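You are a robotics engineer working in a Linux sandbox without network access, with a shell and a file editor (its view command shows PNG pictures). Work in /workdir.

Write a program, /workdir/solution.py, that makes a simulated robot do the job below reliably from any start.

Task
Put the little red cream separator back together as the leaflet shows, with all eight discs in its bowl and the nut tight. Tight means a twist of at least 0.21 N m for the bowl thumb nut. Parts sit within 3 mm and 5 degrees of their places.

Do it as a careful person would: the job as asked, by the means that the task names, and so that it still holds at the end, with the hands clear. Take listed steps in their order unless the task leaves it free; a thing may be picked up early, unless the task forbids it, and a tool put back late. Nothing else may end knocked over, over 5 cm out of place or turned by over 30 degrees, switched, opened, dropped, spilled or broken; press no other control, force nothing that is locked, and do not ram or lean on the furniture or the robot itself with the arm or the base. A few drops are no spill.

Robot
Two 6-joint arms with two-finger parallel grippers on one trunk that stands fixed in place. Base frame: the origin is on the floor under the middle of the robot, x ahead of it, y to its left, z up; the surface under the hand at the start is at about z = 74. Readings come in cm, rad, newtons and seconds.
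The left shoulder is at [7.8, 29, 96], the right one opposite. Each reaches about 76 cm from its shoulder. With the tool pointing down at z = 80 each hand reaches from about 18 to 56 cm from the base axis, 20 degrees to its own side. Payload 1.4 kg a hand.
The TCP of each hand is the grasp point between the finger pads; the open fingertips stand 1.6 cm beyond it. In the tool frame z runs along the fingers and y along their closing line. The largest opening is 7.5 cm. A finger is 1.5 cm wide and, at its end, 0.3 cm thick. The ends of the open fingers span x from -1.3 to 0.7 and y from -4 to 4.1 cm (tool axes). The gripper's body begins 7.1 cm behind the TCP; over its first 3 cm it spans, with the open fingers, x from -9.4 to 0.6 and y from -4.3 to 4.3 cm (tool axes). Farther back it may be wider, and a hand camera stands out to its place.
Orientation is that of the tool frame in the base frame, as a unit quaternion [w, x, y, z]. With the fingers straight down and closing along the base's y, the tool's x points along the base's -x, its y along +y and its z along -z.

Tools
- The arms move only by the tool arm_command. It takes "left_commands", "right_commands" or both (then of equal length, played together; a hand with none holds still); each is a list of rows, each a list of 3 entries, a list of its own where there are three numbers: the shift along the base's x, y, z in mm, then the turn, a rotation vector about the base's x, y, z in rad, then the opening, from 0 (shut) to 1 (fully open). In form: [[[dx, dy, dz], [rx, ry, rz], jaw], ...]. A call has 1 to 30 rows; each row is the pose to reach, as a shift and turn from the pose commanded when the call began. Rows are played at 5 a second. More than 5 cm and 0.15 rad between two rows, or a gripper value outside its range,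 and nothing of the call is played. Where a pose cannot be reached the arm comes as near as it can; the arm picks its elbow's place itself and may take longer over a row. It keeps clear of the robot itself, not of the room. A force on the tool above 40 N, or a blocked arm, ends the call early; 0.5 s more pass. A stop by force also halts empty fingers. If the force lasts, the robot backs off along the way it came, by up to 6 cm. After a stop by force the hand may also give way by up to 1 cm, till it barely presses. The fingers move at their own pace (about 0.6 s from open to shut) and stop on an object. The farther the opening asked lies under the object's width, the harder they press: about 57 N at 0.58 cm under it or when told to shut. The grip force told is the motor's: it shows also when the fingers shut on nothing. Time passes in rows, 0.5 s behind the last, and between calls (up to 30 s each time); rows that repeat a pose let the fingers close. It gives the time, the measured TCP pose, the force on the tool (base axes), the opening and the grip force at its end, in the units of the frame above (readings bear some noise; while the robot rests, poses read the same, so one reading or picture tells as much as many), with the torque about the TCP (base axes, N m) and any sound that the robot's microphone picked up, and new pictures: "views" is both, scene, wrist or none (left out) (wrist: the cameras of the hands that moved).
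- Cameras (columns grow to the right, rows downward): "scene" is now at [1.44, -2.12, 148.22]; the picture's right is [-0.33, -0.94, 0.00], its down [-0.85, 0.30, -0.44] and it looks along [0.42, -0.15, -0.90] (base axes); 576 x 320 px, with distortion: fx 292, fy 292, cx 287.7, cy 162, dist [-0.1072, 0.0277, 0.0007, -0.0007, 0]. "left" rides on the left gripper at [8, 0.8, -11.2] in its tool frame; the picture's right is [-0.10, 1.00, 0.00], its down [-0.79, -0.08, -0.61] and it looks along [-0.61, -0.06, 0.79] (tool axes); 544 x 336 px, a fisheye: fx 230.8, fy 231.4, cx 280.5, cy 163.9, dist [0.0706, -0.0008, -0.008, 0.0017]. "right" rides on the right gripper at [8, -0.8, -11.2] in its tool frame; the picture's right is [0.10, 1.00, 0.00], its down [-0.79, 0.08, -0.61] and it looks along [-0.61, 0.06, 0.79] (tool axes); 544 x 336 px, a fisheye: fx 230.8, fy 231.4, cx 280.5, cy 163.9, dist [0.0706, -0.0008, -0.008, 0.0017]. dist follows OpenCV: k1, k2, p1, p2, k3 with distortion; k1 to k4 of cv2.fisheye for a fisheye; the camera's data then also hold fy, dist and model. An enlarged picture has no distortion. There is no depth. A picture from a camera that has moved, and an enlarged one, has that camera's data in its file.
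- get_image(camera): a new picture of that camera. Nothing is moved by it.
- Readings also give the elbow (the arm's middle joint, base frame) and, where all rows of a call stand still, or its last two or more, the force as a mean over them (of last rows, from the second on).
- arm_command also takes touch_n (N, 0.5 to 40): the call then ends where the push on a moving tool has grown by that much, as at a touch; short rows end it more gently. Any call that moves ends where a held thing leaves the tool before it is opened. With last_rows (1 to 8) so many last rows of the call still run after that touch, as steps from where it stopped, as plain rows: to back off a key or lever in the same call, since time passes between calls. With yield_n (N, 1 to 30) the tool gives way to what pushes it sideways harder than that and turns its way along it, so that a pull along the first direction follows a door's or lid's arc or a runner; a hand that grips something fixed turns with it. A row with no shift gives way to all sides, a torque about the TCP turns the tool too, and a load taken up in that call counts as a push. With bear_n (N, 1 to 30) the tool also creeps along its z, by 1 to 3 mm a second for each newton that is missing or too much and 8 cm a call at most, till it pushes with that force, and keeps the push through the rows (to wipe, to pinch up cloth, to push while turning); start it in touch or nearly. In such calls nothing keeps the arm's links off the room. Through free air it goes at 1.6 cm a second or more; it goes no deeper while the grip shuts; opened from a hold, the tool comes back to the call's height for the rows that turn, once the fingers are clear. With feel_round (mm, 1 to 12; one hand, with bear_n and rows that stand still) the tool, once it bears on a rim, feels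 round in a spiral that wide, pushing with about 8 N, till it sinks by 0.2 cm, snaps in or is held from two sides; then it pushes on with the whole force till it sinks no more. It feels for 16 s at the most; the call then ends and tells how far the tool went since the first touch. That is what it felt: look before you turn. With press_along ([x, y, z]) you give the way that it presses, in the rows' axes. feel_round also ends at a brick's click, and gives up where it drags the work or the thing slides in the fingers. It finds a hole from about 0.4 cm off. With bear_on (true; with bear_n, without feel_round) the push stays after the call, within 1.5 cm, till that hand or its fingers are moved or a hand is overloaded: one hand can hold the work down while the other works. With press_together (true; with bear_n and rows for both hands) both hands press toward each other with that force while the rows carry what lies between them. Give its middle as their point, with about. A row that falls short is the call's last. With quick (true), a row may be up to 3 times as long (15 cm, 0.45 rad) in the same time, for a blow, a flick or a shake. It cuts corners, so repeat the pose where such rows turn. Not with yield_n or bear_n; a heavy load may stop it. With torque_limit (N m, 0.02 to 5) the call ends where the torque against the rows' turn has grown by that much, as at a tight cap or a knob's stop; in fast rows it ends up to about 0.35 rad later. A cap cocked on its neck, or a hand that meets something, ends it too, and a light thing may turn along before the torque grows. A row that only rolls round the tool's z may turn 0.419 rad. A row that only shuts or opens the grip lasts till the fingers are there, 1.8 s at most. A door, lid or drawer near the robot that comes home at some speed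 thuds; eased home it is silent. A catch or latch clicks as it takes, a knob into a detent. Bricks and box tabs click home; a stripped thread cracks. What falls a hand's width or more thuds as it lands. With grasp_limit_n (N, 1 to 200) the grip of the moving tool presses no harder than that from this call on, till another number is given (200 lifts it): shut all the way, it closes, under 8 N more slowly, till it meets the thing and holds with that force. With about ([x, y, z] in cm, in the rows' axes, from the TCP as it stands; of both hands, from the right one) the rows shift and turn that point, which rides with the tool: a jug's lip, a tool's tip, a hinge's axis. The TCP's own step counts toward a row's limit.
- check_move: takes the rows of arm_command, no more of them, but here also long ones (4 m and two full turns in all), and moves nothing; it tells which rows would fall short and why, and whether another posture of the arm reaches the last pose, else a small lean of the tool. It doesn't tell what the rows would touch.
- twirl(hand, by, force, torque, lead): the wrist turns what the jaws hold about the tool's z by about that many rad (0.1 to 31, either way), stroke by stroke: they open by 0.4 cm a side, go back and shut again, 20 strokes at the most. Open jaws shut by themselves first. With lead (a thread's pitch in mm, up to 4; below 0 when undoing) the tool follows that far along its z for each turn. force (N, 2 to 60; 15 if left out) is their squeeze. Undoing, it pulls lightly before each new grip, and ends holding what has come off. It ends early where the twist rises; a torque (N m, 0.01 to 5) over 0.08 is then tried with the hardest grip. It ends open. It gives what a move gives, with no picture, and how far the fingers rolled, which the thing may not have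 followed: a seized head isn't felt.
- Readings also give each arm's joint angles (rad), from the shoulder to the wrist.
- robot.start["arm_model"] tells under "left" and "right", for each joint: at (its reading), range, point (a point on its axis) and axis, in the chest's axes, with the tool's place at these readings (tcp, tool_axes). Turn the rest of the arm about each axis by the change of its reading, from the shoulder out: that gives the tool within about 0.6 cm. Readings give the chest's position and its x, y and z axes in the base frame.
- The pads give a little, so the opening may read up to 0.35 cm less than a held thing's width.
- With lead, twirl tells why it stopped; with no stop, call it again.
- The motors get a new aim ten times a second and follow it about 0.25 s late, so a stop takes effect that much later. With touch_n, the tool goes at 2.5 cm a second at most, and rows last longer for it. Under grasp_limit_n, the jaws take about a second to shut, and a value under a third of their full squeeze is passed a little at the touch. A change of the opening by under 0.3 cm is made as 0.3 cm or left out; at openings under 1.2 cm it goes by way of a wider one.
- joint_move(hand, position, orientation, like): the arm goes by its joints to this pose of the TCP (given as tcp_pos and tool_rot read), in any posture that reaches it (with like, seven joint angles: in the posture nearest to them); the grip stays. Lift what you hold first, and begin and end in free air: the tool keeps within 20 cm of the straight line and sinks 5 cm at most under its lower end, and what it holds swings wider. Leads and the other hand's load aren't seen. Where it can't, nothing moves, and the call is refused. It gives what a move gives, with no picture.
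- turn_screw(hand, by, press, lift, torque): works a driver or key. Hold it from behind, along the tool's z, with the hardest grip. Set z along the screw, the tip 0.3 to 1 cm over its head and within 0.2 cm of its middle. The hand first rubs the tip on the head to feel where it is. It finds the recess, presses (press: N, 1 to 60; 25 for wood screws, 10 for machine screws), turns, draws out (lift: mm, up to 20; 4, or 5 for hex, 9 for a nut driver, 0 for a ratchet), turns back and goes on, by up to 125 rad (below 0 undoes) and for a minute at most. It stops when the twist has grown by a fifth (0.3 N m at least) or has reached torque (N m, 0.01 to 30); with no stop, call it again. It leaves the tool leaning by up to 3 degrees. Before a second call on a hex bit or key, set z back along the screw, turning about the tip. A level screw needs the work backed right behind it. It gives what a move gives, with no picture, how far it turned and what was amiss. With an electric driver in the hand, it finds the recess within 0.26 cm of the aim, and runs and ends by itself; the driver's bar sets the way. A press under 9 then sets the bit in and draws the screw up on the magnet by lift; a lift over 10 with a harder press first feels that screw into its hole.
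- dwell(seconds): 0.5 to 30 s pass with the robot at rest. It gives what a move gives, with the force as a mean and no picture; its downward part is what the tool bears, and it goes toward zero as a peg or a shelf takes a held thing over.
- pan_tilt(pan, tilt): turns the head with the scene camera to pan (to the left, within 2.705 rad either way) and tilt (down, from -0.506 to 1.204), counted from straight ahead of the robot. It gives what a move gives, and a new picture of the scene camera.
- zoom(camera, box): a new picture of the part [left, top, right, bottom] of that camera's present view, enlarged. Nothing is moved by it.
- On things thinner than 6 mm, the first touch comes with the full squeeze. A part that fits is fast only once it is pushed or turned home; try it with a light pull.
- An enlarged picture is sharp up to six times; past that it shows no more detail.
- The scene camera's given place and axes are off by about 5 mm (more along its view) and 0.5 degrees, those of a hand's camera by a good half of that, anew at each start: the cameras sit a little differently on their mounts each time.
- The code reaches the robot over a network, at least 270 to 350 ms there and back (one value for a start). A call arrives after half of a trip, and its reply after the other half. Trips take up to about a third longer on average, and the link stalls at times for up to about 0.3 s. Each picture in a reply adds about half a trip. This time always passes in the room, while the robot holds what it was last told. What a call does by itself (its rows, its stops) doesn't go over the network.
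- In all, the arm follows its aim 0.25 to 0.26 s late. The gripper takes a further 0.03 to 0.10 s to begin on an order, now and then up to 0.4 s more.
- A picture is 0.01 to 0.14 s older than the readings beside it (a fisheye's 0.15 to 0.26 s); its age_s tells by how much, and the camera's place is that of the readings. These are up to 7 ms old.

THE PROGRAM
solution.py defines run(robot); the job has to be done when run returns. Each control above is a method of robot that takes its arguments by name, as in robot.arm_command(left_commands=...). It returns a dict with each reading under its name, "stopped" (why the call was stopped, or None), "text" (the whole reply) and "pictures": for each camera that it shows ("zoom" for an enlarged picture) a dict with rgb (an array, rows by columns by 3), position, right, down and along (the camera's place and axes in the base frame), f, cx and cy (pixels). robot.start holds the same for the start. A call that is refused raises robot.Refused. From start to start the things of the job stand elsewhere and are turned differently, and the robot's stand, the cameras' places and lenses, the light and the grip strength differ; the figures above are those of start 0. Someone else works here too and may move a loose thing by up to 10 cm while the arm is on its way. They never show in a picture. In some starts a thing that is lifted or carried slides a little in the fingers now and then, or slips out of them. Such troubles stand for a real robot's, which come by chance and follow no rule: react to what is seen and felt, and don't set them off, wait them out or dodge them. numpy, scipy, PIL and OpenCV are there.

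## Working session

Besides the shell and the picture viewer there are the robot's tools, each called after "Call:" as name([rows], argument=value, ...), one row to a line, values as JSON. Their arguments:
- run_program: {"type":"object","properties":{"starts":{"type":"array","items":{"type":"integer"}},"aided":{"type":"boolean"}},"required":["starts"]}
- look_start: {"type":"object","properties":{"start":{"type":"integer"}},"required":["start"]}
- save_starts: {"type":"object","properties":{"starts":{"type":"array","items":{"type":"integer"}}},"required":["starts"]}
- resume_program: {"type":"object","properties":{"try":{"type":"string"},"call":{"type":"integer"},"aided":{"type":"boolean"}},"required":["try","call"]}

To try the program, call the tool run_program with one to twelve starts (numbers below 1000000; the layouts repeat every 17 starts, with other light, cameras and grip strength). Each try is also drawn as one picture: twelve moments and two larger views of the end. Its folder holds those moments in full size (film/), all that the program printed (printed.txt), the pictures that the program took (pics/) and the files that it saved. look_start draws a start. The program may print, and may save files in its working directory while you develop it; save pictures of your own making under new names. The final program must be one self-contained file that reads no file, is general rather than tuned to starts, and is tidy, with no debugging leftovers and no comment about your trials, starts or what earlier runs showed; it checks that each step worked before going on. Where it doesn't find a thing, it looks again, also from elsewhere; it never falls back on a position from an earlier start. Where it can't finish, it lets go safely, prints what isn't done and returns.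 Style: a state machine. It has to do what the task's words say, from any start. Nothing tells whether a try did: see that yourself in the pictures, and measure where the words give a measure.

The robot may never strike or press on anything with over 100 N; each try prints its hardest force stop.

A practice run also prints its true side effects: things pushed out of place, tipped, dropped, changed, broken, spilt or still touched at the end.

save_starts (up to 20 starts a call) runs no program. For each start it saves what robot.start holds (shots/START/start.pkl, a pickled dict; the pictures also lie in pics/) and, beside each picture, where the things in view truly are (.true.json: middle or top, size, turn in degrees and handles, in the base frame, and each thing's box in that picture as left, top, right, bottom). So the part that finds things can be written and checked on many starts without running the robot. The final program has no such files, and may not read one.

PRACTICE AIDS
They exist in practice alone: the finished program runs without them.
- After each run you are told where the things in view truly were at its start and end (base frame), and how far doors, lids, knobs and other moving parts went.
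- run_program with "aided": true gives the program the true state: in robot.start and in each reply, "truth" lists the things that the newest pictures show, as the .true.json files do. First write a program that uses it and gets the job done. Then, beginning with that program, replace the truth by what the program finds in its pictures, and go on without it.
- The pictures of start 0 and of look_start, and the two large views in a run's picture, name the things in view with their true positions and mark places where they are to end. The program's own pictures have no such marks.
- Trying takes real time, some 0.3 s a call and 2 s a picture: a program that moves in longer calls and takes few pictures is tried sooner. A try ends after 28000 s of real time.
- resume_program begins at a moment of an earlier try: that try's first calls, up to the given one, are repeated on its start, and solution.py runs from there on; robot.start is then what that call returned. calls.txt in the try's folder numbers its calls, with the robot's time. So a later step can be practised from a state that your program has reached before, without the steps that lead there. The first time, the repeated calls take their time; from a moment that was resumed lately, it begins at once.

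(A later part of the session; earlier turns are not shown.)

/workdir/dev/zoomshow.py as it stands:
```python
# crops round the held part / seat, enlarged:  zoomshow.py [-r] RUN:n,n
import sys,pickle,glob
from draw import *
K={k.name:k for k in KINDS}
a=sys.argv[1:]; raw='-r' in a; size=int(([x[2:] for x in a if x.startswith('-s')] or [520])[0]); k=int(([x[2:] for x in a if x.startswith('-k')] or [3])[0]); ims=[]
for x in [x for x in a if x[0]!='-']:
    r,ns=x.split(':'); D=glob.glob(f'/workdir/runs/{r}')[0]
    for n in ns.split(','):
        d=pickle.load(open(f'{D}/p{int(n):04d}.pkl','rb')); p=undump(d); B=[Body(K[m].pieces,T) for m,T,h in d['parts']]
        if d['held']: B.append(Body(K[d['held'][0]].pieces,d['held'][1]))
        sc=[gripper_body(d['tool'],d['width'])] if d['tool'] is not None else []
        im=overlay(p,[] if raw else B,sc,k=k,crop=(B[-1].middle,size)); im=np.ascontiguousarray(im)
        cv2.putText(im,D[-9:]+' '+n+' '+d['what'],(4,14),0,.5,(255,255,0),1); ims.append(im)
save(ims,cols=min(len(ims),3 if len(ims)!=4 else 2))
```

```bash
cd /workdir; cat dev/src/e_world.py; cat dev/dbg.py; cat dev/resume.sh dev/lg.sh dev/build.sh
```

```text
# ---------------------------------------------------------------- the things on the table

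GOOD_FIT = 0.42     # share of an outline that has to lie on edges
CHANCE_FIT = 0.2    # and the share that does so by chance


class Part(Body):
    """A part with its estimated pose."""

    def __init__(self, kind, T):
        super().__init__(kind.pieces, T)
        self.kind = kind
        self.holder = None
        self.seated = False
        self.sure = not kind.tumbles        # whether it is known which way up it lies

    @property
    def good_fit(self):
        """The share of its outline that has to lie on edges; where the base lies, its tube mirrors the mat."""
        return 0.28 if self.kind is BASE and self.lean > 45 * DEG else GOOD_FIT

    def doubt(self):
        self.sure = not self.kind.tumbles

    def correct(self, step):
        self.T = motion(step, self.position) @ self.T
        if self.holder:
            self.holder.T[:2, 3] = self.position[:2]

    def rates(self, pivot):
        return {self: carried(pivot - self.position)}


class World:
    """Where the parts are, kept up to date from pictures."""

    def __init__(self, robot):
        self.belief = Belief()
        self.head = Head(robot, self.belief)
        self.arms = [Arm(robot, side, self.belief) for side in ("left", "right")]
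        self.parts, self.fixtures = [], []
        self.leaflet = None
        self.doubts = []        # places where a part seemed to lie and could not be taken
        self.bracing = {}       # an arm that holds something still for the other, with its tool pose and opening

    def other_arm(self, arm):
        return self.arms[arm is self.arms[0]]

    def of_kind(self, kind):
        return [part for part in self.parts if part.kind is kind]

    @property
    def stand(self):
        return self.of_kind(STAND)[0]

    @property
    def tower(self):
        return [part for part in self.parts if part.seated]

    @property
    def rim(self):
        """The topmost of the tower's wide parts."""
        return [part for part in self.tower if part.kind.shape.radius > 5][-1]

    def on_tower(self, part):
        return bool(level_distance(part.position, self.stand.position) < 3)

    def put_in_holder(self, part):
        part.holder = Body(part.kind.holder, pose((*part.position[:2], MAT)) @ spin(yaw_of(self.stand.T)))

    def take_out(self, part):
        """The part is no longer where the map has it; its holder stays."""
        self.parts.remove(part)
        if part.holder:
            self.fixtures.append(part.holder)
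        part.holder = None

    def put_down(self, part):
        """The part has been let go at about its pose."""
        for holder in self.holders_at(part.position) * part.sure:
            self.fixtures.remove(holder)
            part.holder = holder
        self.parts.append(part)
        self.belief.loosen(part, self.resting_spread(part, True))

    def bodies(self, without=()):
        holders = [part.holder for part in self.parts if part.holder]
        return [body for body in self.parts + holders + self.fixtures if body not in without]

    def screens(self, picture, subjects):
        """What may hide the subjects in the picture."""
        def cone(body):
            way = body.middle - picture.eye
            return way, np.linalg.norm(body.points() - body.middle, axis=1).max() / np.linalg.norm(way)

        cones = [cone(subject) for subject in subjects]
        screens = [body for body in self.bodies(subjects) for way, size in [cone(body)]
                   if any(angle_between(way, other) < size + other_size for other, other_size in cones)]
        hands = [arm for arm in self.arms if arm is picture.source or arm in self.bracing]
        return screens + [gripper_body(arm.tool, arm.width) for arm in hands]

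    def seen_rates(self, picture, part, pivot):
        """How errors make the part seem displaced in the picture."""
        rates = {member: -block for member, block in picture.source.camera_rates(pivot).items()}
        return {**rates, **(part.rates(pivot) if part else {})}

    @staticmethod
    def fit_noise(picture, pivot):
        way = pivot - picture.eye
        distance = np.linalg.norm(way)
        return spread(np.array([0.001, 0.001, 0.003]) * distance, 0.3 * DEG, swing(UP, way))

    def take_in(self, picture, rates, prior, fit):
        self.belief.update(rates, prior, fit)
        picture.T = picture.source.camera

    def fit(self, picture, part, others=(), tries=2):
        """Fits a part to the picture.  Returns the rates and the prior that go with the fit, too."""
        pivot = part.middle
        rates = self.seen_rates(picture, part, pivot)
        prior = self.belief.uncertainty(rates) + self.fit_noise(picture, pivot)
        return rates, prior, match(picture, [part], self.screens(picture, [part]) + list(others), pivot, prior, tries)

    def observe(self, picture, part, others=(), tries=2):
        """Fits a part to the picture and learns from it if the fit is good."""
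        rates, prior, fit = self.fit(picture, part, others, tries)
        if fit.support > part.good_fit:
            self.take_in(picture, rates, prior, fit)
        return fit

    def in_view(self, picture, count):
        """The parts that show best in the picture."""
        parts = [part for part in self.parts if picture.shows(picture.project(part.middle), 15)
                 and (part.middle - picture.eye) @ picture.T[:3, 2] > 3]
        parts.sort(key=lambda part: np.linalg.norm(part.middle - picture.eye) / np.sqrt(part.kind.shape.radius))
        return parts[:count]

    def locate_camera(self, picture):
        """Finds a camera's pose from all the parts that it shows.  Returns whether that worked."""
        parts = self.in_view(picture, 9)
        if not parts:
            return False
        pivot = np.mean([part.middle for part in parts], 0)
        rates = self.seen_rates(picture, None, pivot)
        noise = spread(0.3, 0.7 * DEG)
        prior = self.belief.uncertainty({**rates, **self.stand.rates(pivot)}) + noise
        fit = match(picture, parts, self.screens(picture, parts), pivot, prior, tries=6)
        if fit.support < 0.3:
            return False
        self.take_in(picture, {**rates, **self.stand.rates(pivot)}, prior, fit)
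        return sum(self.observe(picture, part, tries=1).support > GOOD_FIT for part in parts[:6]) >= 2

    # ------------------------------------------------------------ finding parts

    @staticmethod
    def resting_spread(part, leaning):
        turns = part.kind.turns
        if leaning:
            return spread(0.5, [7 * DEG, 7 * DEG, turns], part.T[:3, :3])
        return spread([0.5, 0.5, 0.1 if part.kind is BASE else 0.03], [0.3 * DEG, 0.3 * DEG, turns])

    @staticmethod
    def turned_right(picture, kind, T):
        """The pose, turned so that a spout's tube or the stand's label lies where the picture has it."""
        if len(kind.pieces) == 1:
            return T
        angles = np.arange(-180, 180, 2) * DEG
        if kind is STAND:
            angles, colour = np.arange(120, 241) * DEG, "red"
            points = Lathe.revolve((5.45, 4), np.linspace(-32, 32, 33) * DEG)
        else:
            colour = kind.colour
            points = np.array([(x, y, 2.5 - x / 9) for x in np.arange(6, 11.1, 0.5) for y in (-0.5, 0, 0.5)])
        poses = T @ spin(angles)
        places = apply_all(poses, points)
        shown = picture.coloured(picture.project(places), colour) != (kind is STAND)
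        hidden = Body(solid(kind.shape), T).hides(places.reshape(-1, 3), picture.eye).reshape(shown.shape)
        scores = np.where(hidden, 0.4, shown).mean(1)
        return poses[np.convolve(np.pad(scores, 3, "wrap"), np.ones(7), "valid").argmax()]

    def may_lie(self, part, leaning):
        """Tells whether the place is free; once a holder has been emptied, no more holders are assumed."""
        kind = part.kind
        if kind.holder and self.fixtures and not leaning and not self.holders_at(part.position):
            return False
        if sum(level_distance(place, part.middle) < 2 for place in self.doubts) > 1:
            return False
        shares = (1.0, 0.3) if leaning else (0.75, 0.75)
        if any(level_distance(other.middle, part.middle) < np.dot(shares, (other.kind.shape.radius, kind.shape.radius))
               for other in self.parts):
            return False
        if not leaning:
            return True
        gap = min(body.distance(part.points()).min() for body in self.fixtures + [self.leaflet])
        return gap > -0.7 and (gap < 0.7 or part.bottom < MAT + 1.0)

    def mistaken(self, picture, part):
        """Tells whether a known part of the same colour fills most of the part's place in the picture."""
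        behind = picture.eye + 1.4 * (part.surface(picture.eye) - picture.eye)
        return any(other.hides(behind, picture.eye).mean() > 0.6
                   for other in self.parts if other.kind.colour == part.kind.colour)

    def holders_at(self, position):
        return [holder for holder in self.fixtures if level_distance(holder.position, position) < 1.5]

    def sightings(self, picture, kind, centre, reach, leaning):
        """Parts of a kind that the picture seems to show round the centre, each with its support."""
        level = centre * [1, 1, 0] + UP * MAT
        if leaning:
            heights = (0, 1.2) if kind.holder else (-0.4,)      # caught on a holder; partly off the mat
            guesses = [pose(level + UP * height) @ T for T in kind.attitudes() for height in heights]
        else:
            guesses = [pose(level + UP * kind.rest)]
        likely = [option for guess in guesses
                  for option in search(picture, kind, guess, reach, kind.count + 1, 0.25 * leaning)]
        parts = (Part(kind, T) for _, T in sorted(likely, key=lambda option: -option[0]))
        parts = (part for part in parts
                 if self.may_lie(part, leaning) and not (leaning and self.mistaken(picture, part)))
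        found = []
        for part in itertools.islice(parts, 80):
            part.T = self.turned_right(picture, kind, part.T)
            if kind.holder and not leaning:
                self.put_in_holder(part)
            screens = [body for body in self.screens(picture, [part]) + [part.holder, self.leaflet]
                       if body and (leaning or getattr(body, "kind", None) is not kind)]
            prior = self.resting_spread(part, leaning) + self.fit_noise(picture, part.middle)
            fit = match(picture, [part], screens, part.middle, prior, tries=int(leaning))
            shown = fit.count / len(part.outline(picture.eye)[0])
            if fit.support > part.good_fit and shown > 0.45:
                part.T = motion(fit.twist, part.middle) @ part.T
                support = coverage(picture, part, screens)[0] if leaning else fit.support
                if support > part.good_fit:
                    found.append((support - 0.1 * (1 - shown), part, picture, leaning))
        return found

    def missing(self):
        return [kind for kind in KINDS if len(self.of_kind(kind)) < kind.count]

    def admit(self, sightings):
        """Takes the best sightings of missing parts whose places are free into the map."""
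        for _, part, picture, leaning in sorted(sightings, key=lambda sighting: -sighting[0]):
            if part.kind in self.missing() and self.may_lie(part, leaning):
                picture.T = picture.source.camera
                if part.holder:
                    self.fixtures = [body for body in self.fixtures if body not in self.holders_at(part.position)]
                if not leaning:
                    part.T = pose((*part.position[:2], MAT + part.kind.rest)) @ spin(yaw_of(part.T))
                self.parts.append(part)
                self.belief.renew(part, self.resting_spread(part, leaning))
                self.observe(picture, part, tries=1)

    def find_in(self, pictures, centre, reach):
        """Looks for all missing parts: first upright, then leaning."""
        for leaning in (False, True):
            self.admit([sighting for kind in self.missing() for picture in pictures
                        for sighting in self.sightings(picture, kind, centre, reach, leaning)])
        return not self.missing()

    def identify(self, picture, part):
        """Finds in a close picture how the part lies: so as to explain the most edges.  Returns whether it is there."""
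        self.take_out(part)
        known = len(self.parts)
        self.admit([((share - CHANCE_FIT) * length * (1.0 if leaning else 1.1), seen, picture, leaning)
                    for leaning in (False, True)
                    for _, seen, *_ in self.sightings(picture, part.kind, part.middle, (2.4, 2.4), leaning)
                    for share, length in [coverage(picture, seen, self.screens(picture, [seen]))]])
        for found in self.parts[known:]:
            found.sure = True
        if len(self.parts) == known:
            self.doubts.append(part.middle)
        return len(self.parts) > known

    def find_tower(self):
        """Looks with the scene camera where the tower has been moved to.  Returns whether it was found."""
        tower, stand, rim = [part for part in self.parts if self.on_tower(part)], self.stand, self.rim
        picture = self.head.look(rim.middle, 60)
        screens = self.bodies(tower)
        prior = spread([0.7, 0.7, 0.2], np.array([0.3, 0.3, 8]) * DEG)
        best = GOOD_FIT, None
        for _, T in search(picture, rim.kind, rim.T, (13, 13), 2):
            move = self.turned_right(picture, STAND, T @ inverse(rim.T) @ stand.T @ spin(-yaw_of(stand.T)))
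            move = move @ inverse(stand.T)
            pivot = apply(move, stand.position)
            fit = match(picture, displaced(tower, move), screens, pivot, prior)
            best = max(best, (fit.support, motion(fit.twist, pivot) @ move), key=lambda option: option[0])
        if best[1] is None:
            return False
        for part in tower:
            part.T = best[1] @ part.T
        self.belief.renew(stand, spread([0.6, 0.6, 0.2], np.array([0.4, 0.4, 3]) * DEG))
        for part in tower[1:]:
            self.belief.renew(part, spread(0.05, 0.5 * DEG), stand.rates(part.position))
        return True

# ---- dev harness
import pickle, time, zlib, base64, traceback, io
np.set_printoptions(precision=2,suppress=True,linewidth=200)
class Counter:
    def __init__(s,robot,n=0): s._r=robot; s.n=n; s.start=robot.start; s.Refused=robot.Refused; s.clock=0
    def __getattr__(s,name):
        f=getattr(s._r,name)
        def g(**k):
            r=f(**k); REC.append((s.n+1,name,k,{a:b for a,b in r.items() if a!='pictures'})); s.n+=1; s.clock=r.get('clock',s.clock); s.truth=r.get('truth')
            if 'sound' in r.get('text','').lower() or 'heard' in r.get('text','').lower(): LOG.append(f"   [{s.n}] SOUND "+' | '.join(l for l in r['text'].split('\n') if 'sound' in l.lower() or 'heard' in l.lower())[:200])
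            if r.get('stopped') and 'by as much as was asked' not in r['stopped']: LOG.append(f"   [{s.n}] STOP "+str(r['stopped'])[:200])
            return r
        return g
LOG=[]; REC=[]
def fmt(x):
    if isinstance(x,Fit): return 'fit(%.2f/%d %s %s)'%(x.support,x.count,x.twist[:3].round(2),(x.twist[3:]/DEG).round(1))
    if isinstance(x,np.ndarray) and x.shape==(6,): return '%s %s'%(x[:3].round(2),(x[3:]/DEG).round(1))
    if isinstance(x,(list,tuple)): return ' '.join(fmt(y) for y in x)
    if isinstance(x,float): return '%.2f'%x
    return str(x)
TRUE_NAME={'thumb nut':'nut','float':'float','tank':'tank','plug':'plug'}
def truth_text(job,truth,what):
    if not truth or job.part is None: return ''
    if isinstance(truth,dict): truth=sum([v if isinstance(v,list) else [v] for v in truth.values()],[])
    if job.part.kind is NUT and not job.load and job.turned is not None: return ' '+' '.join('%s%s t%s y%s'%(t['name'][5:],np.array(t['centre']),t.get('tilt'),t.get('yaw')) for t in truth if isinstance(t,dict) and t.get('name') in('bowl base','bowl hood'))
    body=job.held if job.load else job.part; name=job.part.kind.name
    if what in('inspect','around','near','elsewhere','closely'):
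        near=job.lost_at if job.lost_at is not None else body.middle
        return ' TRUE '+' '.join('%s t%s'%(t['centre'],t.get('tilt')) for t in truth if isinstance(t,dict) and TRUE_NAME.get(name,name) in t.get('name','') and 'centre' in t and not any(np.linalg.norm(q.middle-t['centre'])<1.6 and q.sure and q.lean<.1 and q is not job.world.parts[-1] for q in job.world.parts))
    c=[t for t in truth if isinstance(t,dict) and TRUE_NAME.get(name,name) in t.get('name','') and 'centre' in t and (name!='float' or 'chamber' not in t['name'])]
    if not c: return ''
    t=min(c,key=lambda t:np.linalg.norm(np.array(t['centre'])-body.middle))
    return ' T%s t%s y%s'%((np.array(t['centre'])-body.middle).round(2),t.get('tilt'),t.get('yaw'))+(' z%s'%t.get('foot_top_z') if what=='verify' else '')
def note(job,*what):
    n=job.robot.n; items=[]; tail=''
    for x in what:
        if isinstance(x,Picture):
            a=x.source if isinstance(x.source,Arm) else None
            d=dict(rgb=x.rgb,T=x.T.copy(),f=x.focal,c=x.centre,lens=x.lens,k=x.k,what=what[0],parts=[(p.kind.name,p.T.copy(),p.holder is not None) for p in job.world.parts],held=(job.part.kind.name,job.held.T) if job.load else None,tool=a.tool if a else None,width=a.width if a else None)
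            d['rgb']=cv2.imencode('.png',x.rgb)[1].tobytes(); d['truth']=job.robot.__dict__.get('truth')
            pickle.dump(d,open(f'p{n:04d}.pkl','wb')); tail=truth_text(job,d['truth'],what[0])
        else: items.append(fmt(x))
    a=job.arm
    if a is not None and what[0] in('descend','closed','lifted','inserted','twist'): items.append('F%s g%.0f'%(np.array(a.reply[a.side+'_force']).round(0),a.reply.get(a.side+'_grip_force',0))+(' L'+fmt(a.lead) if what[0]=='lifted' and job.part.kind is TANK else ''))
    LOG.append(f"  [{n} {job.robot.clock:.0f}s] "+' '.join(items)+tail)
Job.note=note
def statics():
    S={'k'+k.name:k for k in KINDS}; S.update({'p'+k.name:k.pieces for k in KINDS}); S.update({'s%d'%i:s for i,s in enumerate(STEPS)}); S.update(LEAFLET=LEAFLET,PEG=PEG,BARS=BARS,SOCKET=SOCKET,ringshape=RING.shape)
    S.update({'c'+n:v for n,v in globals().items() if isinstance(v,type) and n in('Job','World','Belief','Head','Arm','Part','Body','Plan','Kinematics','Calibration','Picture','Grip','Step')}); return S
def freeze(job):
    S={id(v):k for k,v in statics().items()}; S[id(job.robot)]='robot'
    class P(pickle.Pickler):
        def persistent_id(s,o):
            if isinstance(o,Picture): return 'view' if o is job.world.head.view else 'none'
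            if isinstance(o,np.ndarray) and o.dtype==np.uint8 and o.ndim==3: return 'img%d,%d'%o.shape[:2]
            return S.get(id(o))
    b=io.BytesIO(); v=job.world.head.view; pickle.dump(None if v is None else dict(position=v.T[:3,3],right=v.T[:3,0],down=v.T[:3,1],along=v.T[:3,2],f=v.focal[0],fy=v.focal[1],cx=v.centre[0],cy=v.centre[1],model=v.lens,dist=v.k),b); P(b).dump(job); return zlib.compress(b.getvalue())
def thaw(blob,robot):
    b=io.BytesIO(zlib.decompress(blob)); v=pickle.load(b); S=statics(); S['robot']=robot; S['none']=None
    if v: S['view']=Picture({**v,'rgb':np.zeros((320,576,3),np.uint8)})
    class U(pickle.Unpickler):
        def persistent_load(s,k): return np.zeros((*map(int,k[3:].split(',')),3),np.uint8) if k.startswith('img') else S[k]
    job=U(b).load()
    if v: S['view'].source=job.world.head
    return job
_route=route
def route(world,arm,goal,load=None):
    legs=_route(world,arm,goal,load); tips=np.vstack([finger_points(arm.width)]+([load.points()] if load else [])); j=arm.trajectory(legs) if DEEP else None
    if DEEP:
        T=arm.calibration.true_poses(j,0.0); g=np.minimum(hand_clearance(world,arm,T,arm.width),clearance(world,apply_all(T,tips)))
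        if g.min()<min(g[0],g[-1],1.5)-.4: LOG.append('   ROUTE gap %.1f (ends %.1f %.1f)'%(g.min(),g[0],g[-1]))
    return legs
CAP=15500; RESUME=None; STOP_AT=None; HOOK=None; DEEP=True
def last_look(job):
    if not job.robot.start.get('truth'): return
    for tilt in (.38,.5,.7):
        p=job.world.stand.position; r=job.robot.pan_tilt(pan=float(np.arctan2(p[1],p[0])),tilt=tilt); t=r.get('truth') or []
        if isinstance(t,dict): t=sum([v if isinstance(v,list) else [v] for v in t.values()],[])
        LOG.append('END '+'; '.join('%s %s t%s y%s'%(x['name'],x['centre'],x.get('tilt'),x.get('yaw')) for x in t if isinstance(x,dict) and 'centre' in x and ('disc' not in x['name'] or level_distance(np.array(x['centre']),p)>1)))
def run(robot):
    if RESUME:
        n,name,blob=RESUME; robot=Counter(robot,n); job=thaw(base64.b64decode(blob),robot); state=getattr(job,name)
    else:
        robot=Counter(robot); job=Job(robot); state=job.survey
    t0=time.time(); end='done'
    try:
        if HOOK: state=HOOK(job,state)
        while state:
            name=state.__name__; k=len(STEPS)-len(job.steps)
            if name in('choose','insert','tighten','release','verify','grasp','align','aim','brace','reach_nut','screw','recover','back_off','look_around','inspect','hand_over'): open(f's{robot.n:04d}_{k}-{name}.bin','wb').write(freeze(job))
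            if time.time()-t0>CAP: end='TIMECAP'; break
            if name=='choose' and STOP_AT is not None and k>=STOP_AT: end='stopped'; break
            if name=='approach' and job.plan: LOG.append(f"== step {k} {job.step.kind.name} {job.arm.side} cost {job.plan.cost:.1f}{' GIVE' if job.plan.target is None else '' if job.plan.to_seat else ' RELAY'} tilt {angle_between(job.plan.hold[:3,2],-UP)/DEG:.0f} at {job.part.position} lean {job.part.lean/DEG:.0f}")
            elif name not in('choose','grasp','lift','carry','align','aim','insert','release','verify','next_step'): LOG.append('-> '+name)
            try: state=state()
            except Slipped: state=job.recover
            except (Blocked,robot.Refused) as e:
                state=job.back_off if job.steps else None
                LOG.append('   BLOCKED '+repr(e)[:200]+' '+traceback.format_exc().split(', in ')[-1].split()[0]+(' lead '+fmt(twist_to(job.arm.read,job.arm.commanded))+' | '.join(l for l in job.arm.reply['text'].split('\n') if 'reach' in l)[:200] if job.arm else ''))
            except Failure as f: end='FAILURE '+str(f); LOG.append(end); state=job.give_up(f)
            open('log.txt','w').write('\n'.join(LOG)+'\n')
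        last_look(job)
    except Exception: end='CRASH '+traceback.format_exc()[-700:]
    pickle.dump((({a:b for a,b in robot.start.items() if a!='pictures'}),REC),open('rec.pkl','wb'))
    LOG.append(end); open('log.txt','w').write('\n'.join(LOG)+'\n')
    print(end,'| step',len(STEPS)-len(job.steps),'setbacks',sum('setback' in l for l in LOG),'real %.0f s'%(time.time()-t0))
#!/bin/bash
# usage: dev/resume.sh RUN CALL [extra files]
cd /workdir; f=$(ls runs/$1/s$(printf %04d $2)_*.bin | head -1); name=${f##*-}; name=${name%.bin}; shift 2
n=$(basename $f | cut -c2-5 | sed 's/^0*//')
echo "RESUME=($n,'$name','$(base64 -w0 $f)')" > /tmp/resume.py; dev/build.sh dev/dbg.py /tmp/resume.py "$@"; echo $f $(wc -c < solution.py)
#!/bin/bash
# dev/lg.sh RUN [from-pattern] : compact log
sed -n "/${2:-.}/,\$p" /workdir/runs/$1/log.txt | grep -v 'travel None' | sed 's/-0\. /0 /g; s/-0\.\]/0]/g; s/\([0-9]\)\. /\1 /g; s/\([0-9]\)\.\]/\1]/g; s/\([ [(-]\)0\./\1./g; s/  */ /g; s/\[ /[/g; s/ \]/]/g' | cut -c1-190
#!/bin/bash
# usage: dev/build.sh [extra files appended]
cd /workdir; cat dev/src/*.py > dev/core.py; cat dev/core.py "$@" > solution.py; python3 -m py_compile solution.py
```

```bash
cd /workdir; dev/lg.sh 032_start75 'step 12' | head -60
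```

```text
== step 12 thumb nut left cost 5.5 RELAY tilt 35 at [48.68 19.26 74.9] lean 0
 [254 598s] approach fit(.77/78 [-.03 .1 .07] [.1 .1 0])
 [256 602s] descend [-.21 .09 -.15] [.2 .4 .2] F[-1 1 0] g0
 [258 606s] at grip [-.15 .03 -.18] [.4 .4 -.2]
 [259 608s] closed 2.96 F[1 0 1] g22
 [260 610s] lifted 2.96 F[0 1 -2] g21
-> put_back
== step 12 thumb nut right cost 1.9 tilt 20 at [34.93 -23.46 74.89] lean 0
 [271 644s] approach fit(.76/91 [-.16 -.22 .12] [.2 -.2 0])
 [274 651s] descend [.02 -.1 -.05] [-.2 -.2 .2] F[0 0 0] g0
 [274 651s] at grip [.02 -.1 -.05] [-.2 -.2 .2]
 [275 653s] closed 2.81 F[0 0 0] g20
 [276 656s] lifted 2.81 F[-1 0 -1] g22
 [278 660s] tower fit(.80/274 [.02 -.08 -.01] [.1 0 0]) fit(.77/118 [.01 -.02 0] [0 .1 0]) fit(.87/196 [-.02 -.02 .03] [0 0 0])
 [278 660s] measure fit(.59/52 [.05 .01 .02] [-.1 .2 0]) [.05 .01 .02] [-.1 .2 0]
 [278 660s] room [1.14 1.75] [.75 .71]
 [280 662s] tower fit(.80/287 [-.03 .12 0] [0 0 0]) fit(.74/100 [-.01 .05 .01] [-.1 .1 0]) fit(.86/191 [-.02 .04 .01] [-.1 0 0])
 [280 662s] measure fit(.61/51 [.02 .01 -.01] [0 -.1 0]) [.02 .01 -.01] [0 -.1 0]
 [280 662s] room [1.15 1.77] [.75 .7]
 [283 670s] aim .10 .18 [-.15 -.13 -.47] [-.1 .3 0]
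 [284 672s] descend -.20 [.22 .16 .16] [.3 -.5 0] F[3 0 5] g23
 [287 677s] tower fit(.78/253 [.02 0 -.01] [0 0 0]) fit(.83/79 [.01 0 -.01] [0 0 0]) fit(.89/175 [0 .01 0] [.1 -.1 0])
 [287 677s] verify [0 0 0] [0 0 0]
 [289 679s] tower fit(.74/236 [-.01 -.01 -.04] [0 0 0]) fit(.81/87 [0 0 0] [0 0 0]) fit(.91/173 [0 .01 -.01] [.1 -.1 0])
 [289 679s] verify [0 0 0] [0 0 0]
 [289 679s] setback is not seen on its seat
-> look_around
 [291 685s] around True [62.89 -23.11 75.5] .02
-> inspect
 [293 692s] inspect True [63.44 -23.5 74.68] .62
 [293 692s] setback can't be brought to its place by either arm
-> look_around
 [295 702s] around True [62.88 -23.12 75.5] .01
-> inspect
 [297 709s] inspect True [63.45 -23.46 74.69] .34
== step 12 thumb nut right cost 11.1 tilt 40 at [63.45 -23.47 74.09] lean 0
 [299 717s] approach fit(.76/76 [-.01 -.12 -.05] [0 .1 0])
 [302 723s] descend [-.21 -.02 -.29] [.1 .6 .1] F[-3 0 1] g0
 [304 727s] at grip [-.08 .01 -.18] [0 .3 .1]
 [305 729s] closed 2.78 F[-3 -1 1] g21
 [306 731s] lifted 2.78 F[-1 -1 -2] g21
 [308 735s] tower fit(.79/143 [.04 .01 .08] [0 0 0]) fit(.69/125 [0 0 .01] [0 0 0]) fit(.79/206 [-.02 0 0] [.2 -.1 0])
 [308 735s] measure fit(.62/52 [.06 0 -.03] [.1 .1 0]) [.06 .01 -.03] [.1 .1 0]
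 [308 735s] room [1.01 1.68] [.98 1.01]
 [310 737s] tower fit(.76/174 [-.04 .04 -.02] [-.1 0 0]) fit(.69/126 [-.02 .02 0] [0 0 0]) fit(.79/204 [-.02 .01 -.01] [.1 0 0])
 [310 737s] measure fit(.63/52 [.07 .02 -.02] [.1 -.2 0]) [.07 .02 -.02] [.1 -.2 0]
 [310 737s] room [1.03 1.7] [.98 1.01]
 [311 740s] aim .29 .56 [-.01 -.02 -.17] [-.1 0 0]
 [312 742s] descend -.20 [.2 .07 .09] [.3 -.4 0] F[1 -1 3] g21
 [313] SOUND heard: thud
 [315 746s] tower fit(.82/84 [-.01 -.02 0] [-.1 0 0]) fit(.87/39 [.01 0 0] [0 0 0]) fit(.83/181 [-.03 0 0] [.1 0 0])
 [315 746s] verify [0 0 0] [0 0 0]
 [317 748s] tower fit(.87/52 [.01 -.03 -.01] [-.1 0 0]) fit(.00/0 [0 0 0] [0 0 0]) fit(.86/154 [-.02 -.01 .01] [.1 0 0])
 [317 748s] verify [0 0 0] [0 0 0]
 [317 748s] setback is not seen on its seat
-> look_around
 [319 754s] around True [59.71 -28.29 76.11] 87.29
-> inspect
 [321 762s] inspect True [59.45 -28.32 76.52] 87.22
== step 12 thumb nut right cost 9.4 GIVE tilt 110 at [58.89 -28.51 76.49] lean 87
```

```bash
cd /workdir; cd dev; python3 zoomshow.py -s400 -k3 032_start75:278,280,287,289,310,315 2>&1 | tail -2
```

```text
(no output)
```

View /workdir/dev/out/a.png

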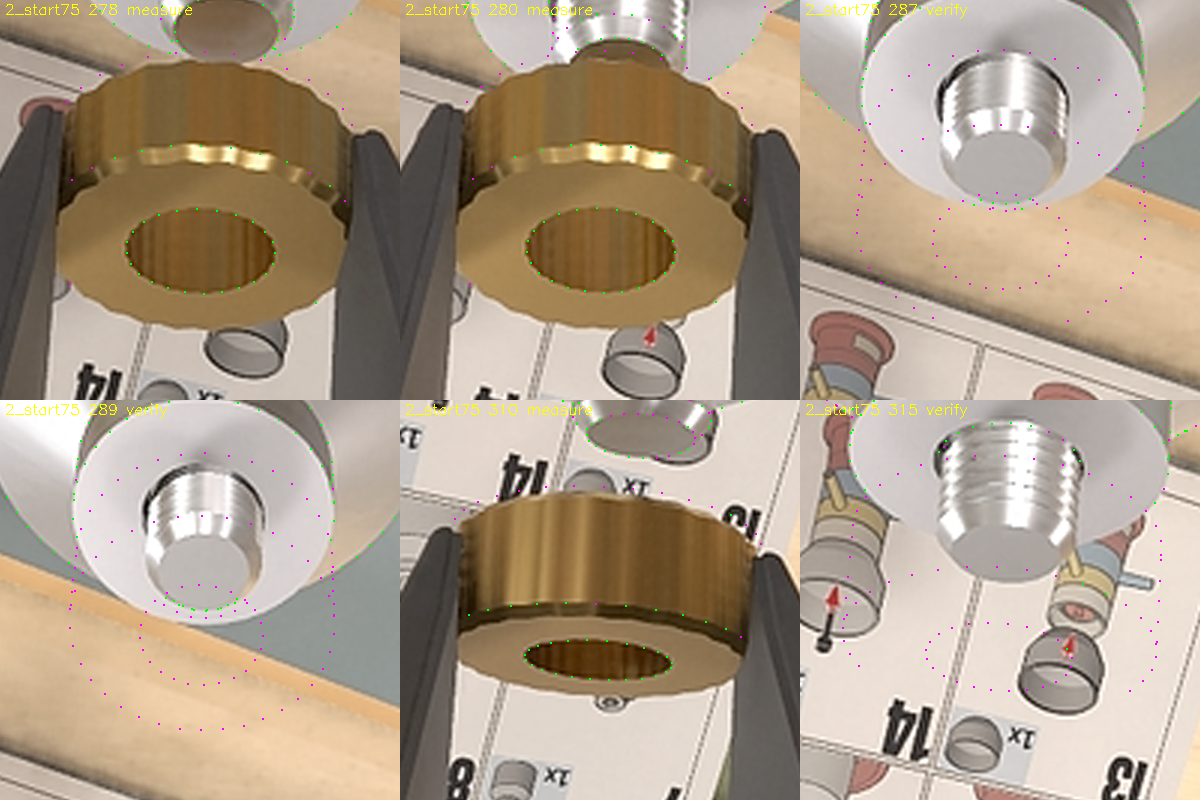

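```bash
cd /workdir; cat > dev/t57.py <<'E'
import glob,re,sys
for f in sorted(glob.glob('runs/0[23][0-9]_*/log.txt')):
    if int(f[5:8])<27: continue
    L=open(f).read().split('\n'); on=False; tilt=''
    for i,l in enumerate(L):
        if l.startswith('== step'):
            on='thumb nut' in l; tilt=' '.join(l.split()[5:11])
        if on and 'descend -0.20' in l:
            aim=[x for x in L[max(0,i-4):i] if ' aim ' in x]
            ver=[x for x in L[i:i+8] if ' verify ' in x]
            sq=lambda s: re.sub(r'\s+',' ',s)
            print(f[5:-8],tilt[:34],'|',sq(aim[-1].split('aim')[1])[:36] if aim else '','|',sq(l.split('-0.20')[1]),'|',sq(ver[0].split('verify')[1])[:44] if ver else '')
E
python3 dev/t57.py | sed 's/\([ [(-]\)0\./\1./g'
```

```text
029_start34 left cost 2.8 tilt 25 at |  .07 .40 [ .05 .13 -.06] [ .3  |  [-.08 -.04 -.09] [-.2 -. -. ] F[ 2. -2. 1.] g21 |  .62 .00 [ .02 -.03 -.02] [-. -.2 . 
029_start35 left cost 2.8 tilt 25 at |  .27 1.08 [ .07 .05 -.1 ] [ .2  |  [ .01 -.01 .04] [-.2 -.2 -. ] F[ 4. -3. 3.] g21 |  .62 .00 [-.03 .04 .04] [-.4 -.2 -. 
029_start36 right cost 2.0 tilt 20 at |  .17 .22 [ .01 -.03 .19] [ .1  |  [-.02 .02 .04] [-.1 .2 . ] F[2. 2. 5.] g27 |  .66 .00 [-.02 -.03 .04] [ .4 -.6 -.
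029_start38 right cost 1.9 tilt 20 at |  .07 .31 [-. .07 .18] [ .1 -. |  [ .01 -.06 .05] [-.1 -.2 . ] F[4. 2. 4.] g21 |  .66 .00 [-.04 -.03 .06] [ .4 -.5 -.
029_start42 right cost 1.8 tilt 20 at |  .12 .47 [ .03 -.03 .01] [ .1  |  [-.04 -.04 -. ] [.1 .1 . ] F[1. 1. 3.] g26 |  .59 .00 [ .01 -.01 .01] [ .3 -.6 -.
029_start43 right cost 1.0 tilt 15 at |  .13 1.10 [-.03 .02 -.01] [-. 0 |  [ .01 -.02 .04] [ . -.1 . ] F[-. -1. 2.] g24 |  .71 .00 [-.07 -.06 -.01] [ .2 -.8 .
029_start45 left cost 3.1 tilt 25 at |  .35 .57 [-.02 .09 .07] [ .1 - |  [-. .04 -.03] [-.1 -.3 . ] F[ 3. -2. 2.] g25 |  .66 .00 [-.03 .02 .02] [-.3 -.3 -. 
029_start47 left cost 3.4 tilt 25 at |  .06 .53 [-.05 -.05 .28] [-.5  |  [ .09 -.04 -.04] [-. . -.] F[ 5. -5. 2.] g27 |  .60 .00 [-. -.02 -. ] [.5 .2 . ] ba
029_start50 right cost 2.0 tilt 20 at |  .16 .89 [-.04 .05 .04] [-. -0 |  [ .02 -.04 . ] [ .2 -.2 . ] F[4. 2. 2.] g21 |  .67 .00 [ .01 .01 -.02] [ .7 -.5 . 
031_start54 left cost .1 GIVE tilt 180 |  .17 .67 [ .02 -.01 .04] [.1 0 |  [-.05 -.01 -.1 ] [ .1 -.1 . ] F[-. 1. 1.] g24 |  .72 .00 [-.08 .01 -.82] [ .8 -1. . ]
031_start54 right cost .1 tilt 5 at |  .06 .31 [-.05 -.03 .05] [-.2  |  [ .06 -.01 .05] [. . .] F[-1. . .] g23 |  .63 .00 [-.16 -.1 -.6 ] [-.2 .5 . ]
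031_start54 right cost .2 tilt 5 at |  .06 .65 [ .03 -.05 -. ] [-.3  |  [ .05 -.01 .13] [ . -.4 -. ] F[5. 2. 1.] g22 |  .67 .00 [-.12 -.05 -.55] [-.6 .2 -.
031_start54 right cost .2 tilt 5 at |  .19 1.08 [-.03 -.21 -.27] [-.1 |  [-.07 -.06 -.18] [-. .3 . ] F[-2. -. -.] g23 |  .68 .00 [-.1 -.08 -.59] [-.1 .1 -. 
031_start54 right cost .2 tilt 5 at |  .21 .75 [-.06 . .05] [.1 .4  |  [-.06 -.02 .09] [-. -.3 -. ] F[7. 3. 2.] g23 |  .69 .00 [-.09 -.08 -.59] [-.2 . -. 
031_start54 right cost .2 tilt 5 at |  .20 .98 [-.06 .04 -.05] [ .6  |  [-.05 -.04 -.13] [.1 .3 . ] F[5. 2. 1.] g23 |  .67 .00 [-.11 -.06 -.59] [-.2 -.4 -0
031_start54 right cost .2 tilt 5 at |  .19 .86 [ .03 .04 -.03] [ . - |  [-.01 .01 -.09] [ .1 -. . ] F[-. -1. .] g22 |  .61 .00 [-.2 -.04 -.54] [-.8 .4 -. 
031_start54 right cost .2 tilt 5 at |  .24 1.12 [ .06 -.17 -.11] [-.1 |  [-.06 -.07 -.08] [. .1 . ] F[-. . -.] g22 |  .65 .00 [-.13 -.11 -.58] [-.3 .3 -.
031_start54 right cost .2 tilt 5 at |  .17 .73 [-.05 -.02 -.24] [ .5 |  [-.09 .01 -.34] [-.2 .2 -. ] F[-4. -. -2.] g23 |  .61 .00 [-.16 -.06 -.59] [-.4 -.1 -0
031_start54 right cost .2 tilt 5 at |  .19 .41 [-.07 .01 -.26] [.1 0 |  [-.05 -.06 -.23] [-.1 -.1 -. ] F[5. 3. 2.] g22 |  .66 .00 [-.14 -.05 -.56] [-.7 .2 -.
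031_start54 right cost .2 tilt 5 at |  .21 1.17 [ .01 .02 -.12] [.7 0 |  [.05 .1 .29] [ .3 -.4 . ] F[5. 2. 4.] g22 |  .67 .00 [-.09 -.11 -.55] [-.6 .2 -.
031_start54 right cost .2 tilt 5 at |  .22 .68 [-. -.07 .07] [ .1 -0 |  [-.09 -.01 -.24] [ . -. .] F[7. 3. 1.] g22 |  .62 .00 [-.19 -.05 -.58] [-.6 .1 -.
032_start69 left cost 2.8 tilt 25 at |  .09 .72 [.12 .03 .2 ] [-. -. |  [-.09 -.03 .04] [ . .1 -. ] F[ 4. -2. 2.] g27 |  .57 .00 [-.03 .03 .03] [-.4 -.4 -. 
032_start70 right cost 2.0 tilt 20 at |  .09 1.28 [ .03 .01 -.11] [-.1  |  [-.03 . .06] [ .2 -.2 . ] F[ 2. -. 3.] g26 |  .69 .00 [-.03 -.03 .04] [ .3 -.4 . 
032_start71 right cost 2.0 tilt 20 at |  .15 .87 [ .02 -. .07] [ .1 -0 |  [ .07 -.01 -. ] [-.1 -.1 -. ] F[-1. . 1.] g25 |  .70 .00 [-.02 -.01 .04] [ .3 -.6 -.
032_start72 right cost 1.9 tilt 20 at |  .07 .07 [ .06 -.03 .18] [-. - |  [ .02 -.05 .05] [ . .1 -. ] F[2. 2. 1.] g21 |  [ . . -.] [-. . -.]
032_start74 right cost 1.8 tilt 20 at |  .14 .67 [-.04 -.06 .15] [-. - |  [-.02 -.03 -.08] [-.1 .1 -. ] F[2. 3. 2.] g27 |  .66 .00 [ .02 .02 -.01] [-. -.6 -. 
032_start75 right cost 1.9 tilt 20 at |  .10 .18 [-.15 -.13 -.47] [-.1 |  [.22 .16 .16] [ .3 -.5 -. ] F[3. . 5.] g23 |  [-. -. .] [-. . .]
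032_start75 right cost 11.1 tilt 40 at |  .29 .56 [-.01 -.02 -.17] [-.1 |  [.2 .07 .09] [ .3 -.4 -. ] F[ 1. -1. 3.] g21 |  [-. -. -.] [-. . .]
032_start75 right cost 1.8 tilt 20 at |  .09 .17 [.07 .09 .39] [ . -. |  [ .01 -.02 .02] [-. -. -.] F[. . 1.] g21 |  .71 .00 [-.01 -.01 .03] [ .1 -.5 -.
032_start76 right cost 1.8 tilt 20 at |  .11 1.09 [ . .03 -.19] [-. .  |  [.09 .01 . ] [ .2 -.1 . ] F[. . 2.] g22 |  .62 .00 [-.01 .01 .01] [ .3 -.6 -. 
032_start79 left cost 3.1 tilt 25 at |  .24 .42 [.08 .05 .08] [-.1 -0 |  [ .02 -.03 -.09] [.2 . . ] F[ 3. -1. .] g24 |  .63 .00 [-. .01 . ] [-.2 -.5 . ]
032_start81 left cost 4.0 tilt 25 at |  .15 .50 [-.03 .02 -.21] [ .1  |  [-.13 .08 -.02] [-.1 -.3 . ] F[ 3. -1. 2.] g21 |  .65 .00 [-.03 .02 .03] [-.2 -.5 . ]
032_start82 right cost 2.0 tilt 20 at |  .14 .16 [-.03 -.03 .04] [-.1  |  [-.07 -.02 .02] [ .1 -.3 . ] F[4. 2. 3.] g26 |  .63 .00 [.01 .01 .02] [ .2 -.5 . ]
032_start84 right cost 2.1 tilt 20 at |  .10 .70 [ .01 -.01 .01] [ .1  |  [ .05 -.01 .03] [-.1 -.1 -. ] F[6. 3. 2.] g22 |  .69 .00 [-.02 -.04 .01] [ .4 -.5 . 
```

```bash
cd /workdir; cat dev/zoomshow.py; cat dev/t49.py; dev/lg.sh 032_start72 'step 12' | head -30; dev/lg.sh 032_start84 'step 12' | head -20
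```

```text
# crops round the held part / seat, enlarged:  zoomshow.py [-r] RUN:n,n
import sys,pickle,glob
from draw import *
K={k.name:k for k in KINDS}
a=sys.argv[1:]; raw='-r' in a; size=int(([x[2:] for x in a if x.startswith('-s')] or [520])[0]); k=int(([x[2:] for x in a if x.startswith('-k')] or [3])[0]); ims=[]
for x in [x for x in a if x[0]!='-']:
    r,ns=x.split(':'); D=glob.glob(f'/workdir/runs/{r}')[0]
    for n in ns.split(','):
        d=pickle.load(open(f'{D}/p{int(n):04d}.pkl','rb')); p=undump(d); B=[Body(K[m].pieces,T) for m,T,h in d['parts']]
        if d['held']: B.append(Body(K[d['held'][0]].pieces,d['held'][1]))
        sc=[gripper_body(d['tool'],d['width'])] if d['tool'] is not None else []
        im=overlay(p,[] if raw else B,sc,k=k,crop=(B[-1].middle,size)); im=np.ascontiguousarray(im)
        cv2.putText(im,D[-9:]+' '+n+' '+d['what'],(4,14),0,.5,(255,255,0),1); ims.append(im)
save(ims,cols=min(len(ims),3 if len(ims)!=4 else 2))
# measure_load on logged pictures with weak support
exec(open('/workdir/dev/t44.py').read().split("CASES=")[0])
import re,os
cases=[]
for f in sorted(glob.glob('/workdir/runs/029_*/log.txt')):
    for l in open(f):
        m=re.match(r'\s+\[(\d+) \d+s\] measure fit\(([0-9.]+)',l)
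        if m and float(m[2])<.52: cases.append((f.split('/')[-2],int(m[1]),l.strip()))
def one(c):
    run,n,l=c; d=pickle.load(open(f'/workdir/runs/{run}/p{n:04d}.pkl','rb')); p=undump(d)
    f=[f for f in sorted(glob.glob(f'/workdir/runs/{run}/s*.bin')) if int(f.split('/')[-1][1:5])<n and ('align' in f or 'aim' in f)][-1]
    job=snapshot(f); w=job.world; a=job.arm; p.source=a; a.width=d['width']
    a.calibration.true_poses=lambda q,dr:d['tool'][None]
    for q,(nm,T,h) in zip(w.parts,d['parts']): q.T=T
    LOG.clear(); job.note=lambda *x:LOG.append(fmt([y for y in x if not isinstance(y,Picture)])); t=time.process_time()
    job.measure_load(p)
    tr=truth_text(job,d['truth'],'m')
    return f'{run[4:]} {n} {job.part.kind.name[-6:]} old {l.split("measure ")[1][:9]} | {LOG[-1][8:17]} {LOG[-1].split(") ")[-1]} lean {job.held.lean/DEG:.0f}{tr} {time.process_time()-t:.0f}s'
import multiprocessing as mp
for r in mp.Pool(2).imap(one,cases): print(r,flush=True)
== step 12 thumb nut left cost 2.4 RELAY tilt 20 at [47.59 23 74.9] lean 0
 [262 618s] approach fit(.66/93 [0 .09 .03] [.1 -.1 0])
 [264 622s] descend [-.06 -.05 .04] [0 0 0] F[0 0 1] g0
 [264 622s] at grip [-.06 -.05 .04] [0 0 0]
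 [265 624s] closed 2.81 F[2 -1 2] g22
 [266 626s] lifted 2.81 F[0 0 -2] g21
-> put_back
== step 12 thumb nut right cost 1.9 tilt 20 at [35.35 -13.78 74.9] lean 0
 [277 660s] approach fit(.62/89 [-.02 0 .06] [-.1 -.1 0])
 [279 664s] descend [-.05 -.06 .05] [-.2 0 -.1] F[1 0 2] g0
 [279 664s] at grip [-.05 -.06 .05] [-.2 0 -.1]
 [280 666s] closed 3.02 F[0 -1 0] g21
 [281 668s] lifted 3.02 F[0 0 -2] g22
 [283 672s] tower fit(.71/279 [.01 -.01 -.03] [-.1 .1 0]) fit(.73/128 [0 -.02 .01] [.1 .1 0]) fit(.75/201 [-.03 -.03 .03] [.1 0 0])
 [283 672s] measure fit(.54/59 [.32 .23 -.29] [1.1 -1.8 0]) [.35 .24 -.28] [1.1 -1.8 0]
 [283 672s] room [1.51 2.24] [.49 .45]
 [285 675s] tower fit(.72/316 [.04 .05 -.04] [-.2 .1 0]) fit(.77/87 [0 .01 0] [.1 0 0]) fit(.75/188 [-.02 -.01 .03] [0 0 0])
 [285 675s] measure fit(.51/59 [.01 0 -.01] [0 -.1 0]) [.01 0 -.01] [0 -.1 0]
 [285 675s] room [1.52 2.25] [.49 .44]
 [285 675s] aim .07 .07 [.06 -.03 .18] [0 -.1 0]
 [286 677s] descend -.20 [.02 -.05 .05] [0 .1 0] F[2 2 1] g21
 [289 681s] tower fit(.72/298 [.02 .01 -.03] [-.2 .1 0]) fit(.78/84 [-.01 -.01 .01] [0 -.1 0]) fit(.72/171 [-.02 -.02 .05] [0 0 0])
 [289 681s] verify [0 0 0] [0 0 0]
 [291 684s] tower fit(.68/282 [.08 .02 -.07] [-.1 0 0]) fit(.73/90 [0 -.01 .01] [0 -.1 0]) fit(.71/171 [-.01 -.02 .04] [.1 0 0])
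 [291 684s] verify [0 0 0] [0 0 0]
 [291 684s] setback is not seen on its seat
-> look_around
 [293 690s] around False [46.62 -9.66 87.17] .34
 [295 698s] near False [46.62 -9.66 87.17] .34
-> look_elsewhere
== step 12 thumb nut left cost 2.2 RELAY tilt 15 at [52.97 25.11 74.9] lean 0
 [310 732s] approach fit(.75/94 [-.13 .03 -.02] [0 0 0])
 [312 736s] descend [-.04 .06 -.02] [.2 -.1 .2] F[0 1 1] g0
 [312 736s] at grip [-.04 .06 -.02] [.2 -.1 .2]
 [313 738s] closed 2.81 F[-2 0 1] g21
 [314 740s] lifted 2.81 F[0 0 -2] g22
-> put_back
== step 12 thumb nut right cost 2.1 tilt 20 at [40.37 -9.57 74.9] lean 0
 [322 768s] approach fit(.76/90 [-.02 -.04 .06] [-.3 -.6 0])
 [324 772s] descend [0 -.02 -.09] [-.1 .2 .1] F[0 -1 1] g0
 [324 772s] at grip [0 -.02 -.09] [-.1 .2 .1]
 [325 774s] closed 2.83 F[1 1 2] g22
 [326 776s] lifted 2.83 F[0 0 -2] g21
 [328 781s] tower fit(.79/295 [.04 .02 .02] [.1 0 0]) fit(.76/110 [.01 0 .01] [.1 .1 0]) fit(.82/195 [-.03 -.02 .03] [.1 -.1 0])
 [328 781s] measure fit(.55/53 [.02 .01 .01] [.4 -.2 0]) [.02 .01 .01] [.4 -.2 0]
 [328 781s] room [1.11 1.73] [.37 .29]
 [330 784s] tower fit(.79/298 [-.01 -.02 -.02] [0 0 0]) fit(.77/104 [0 -.01 0] [.1 .1 0]) fit(.84/194 [-.02 -.02 .01] [.1 0 0])
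 [330 784s] measure fit(.57/53 [.02 .01 -.01] [.2 -.2 0]) [.02 .01 -.01] [.2 -.2 0]
 [330 784s] room [1.12 1.74] [.35 .27]
 [331 788s] aim .10 .70 [.01 -.01 .01] [.1 -.1 0]
```

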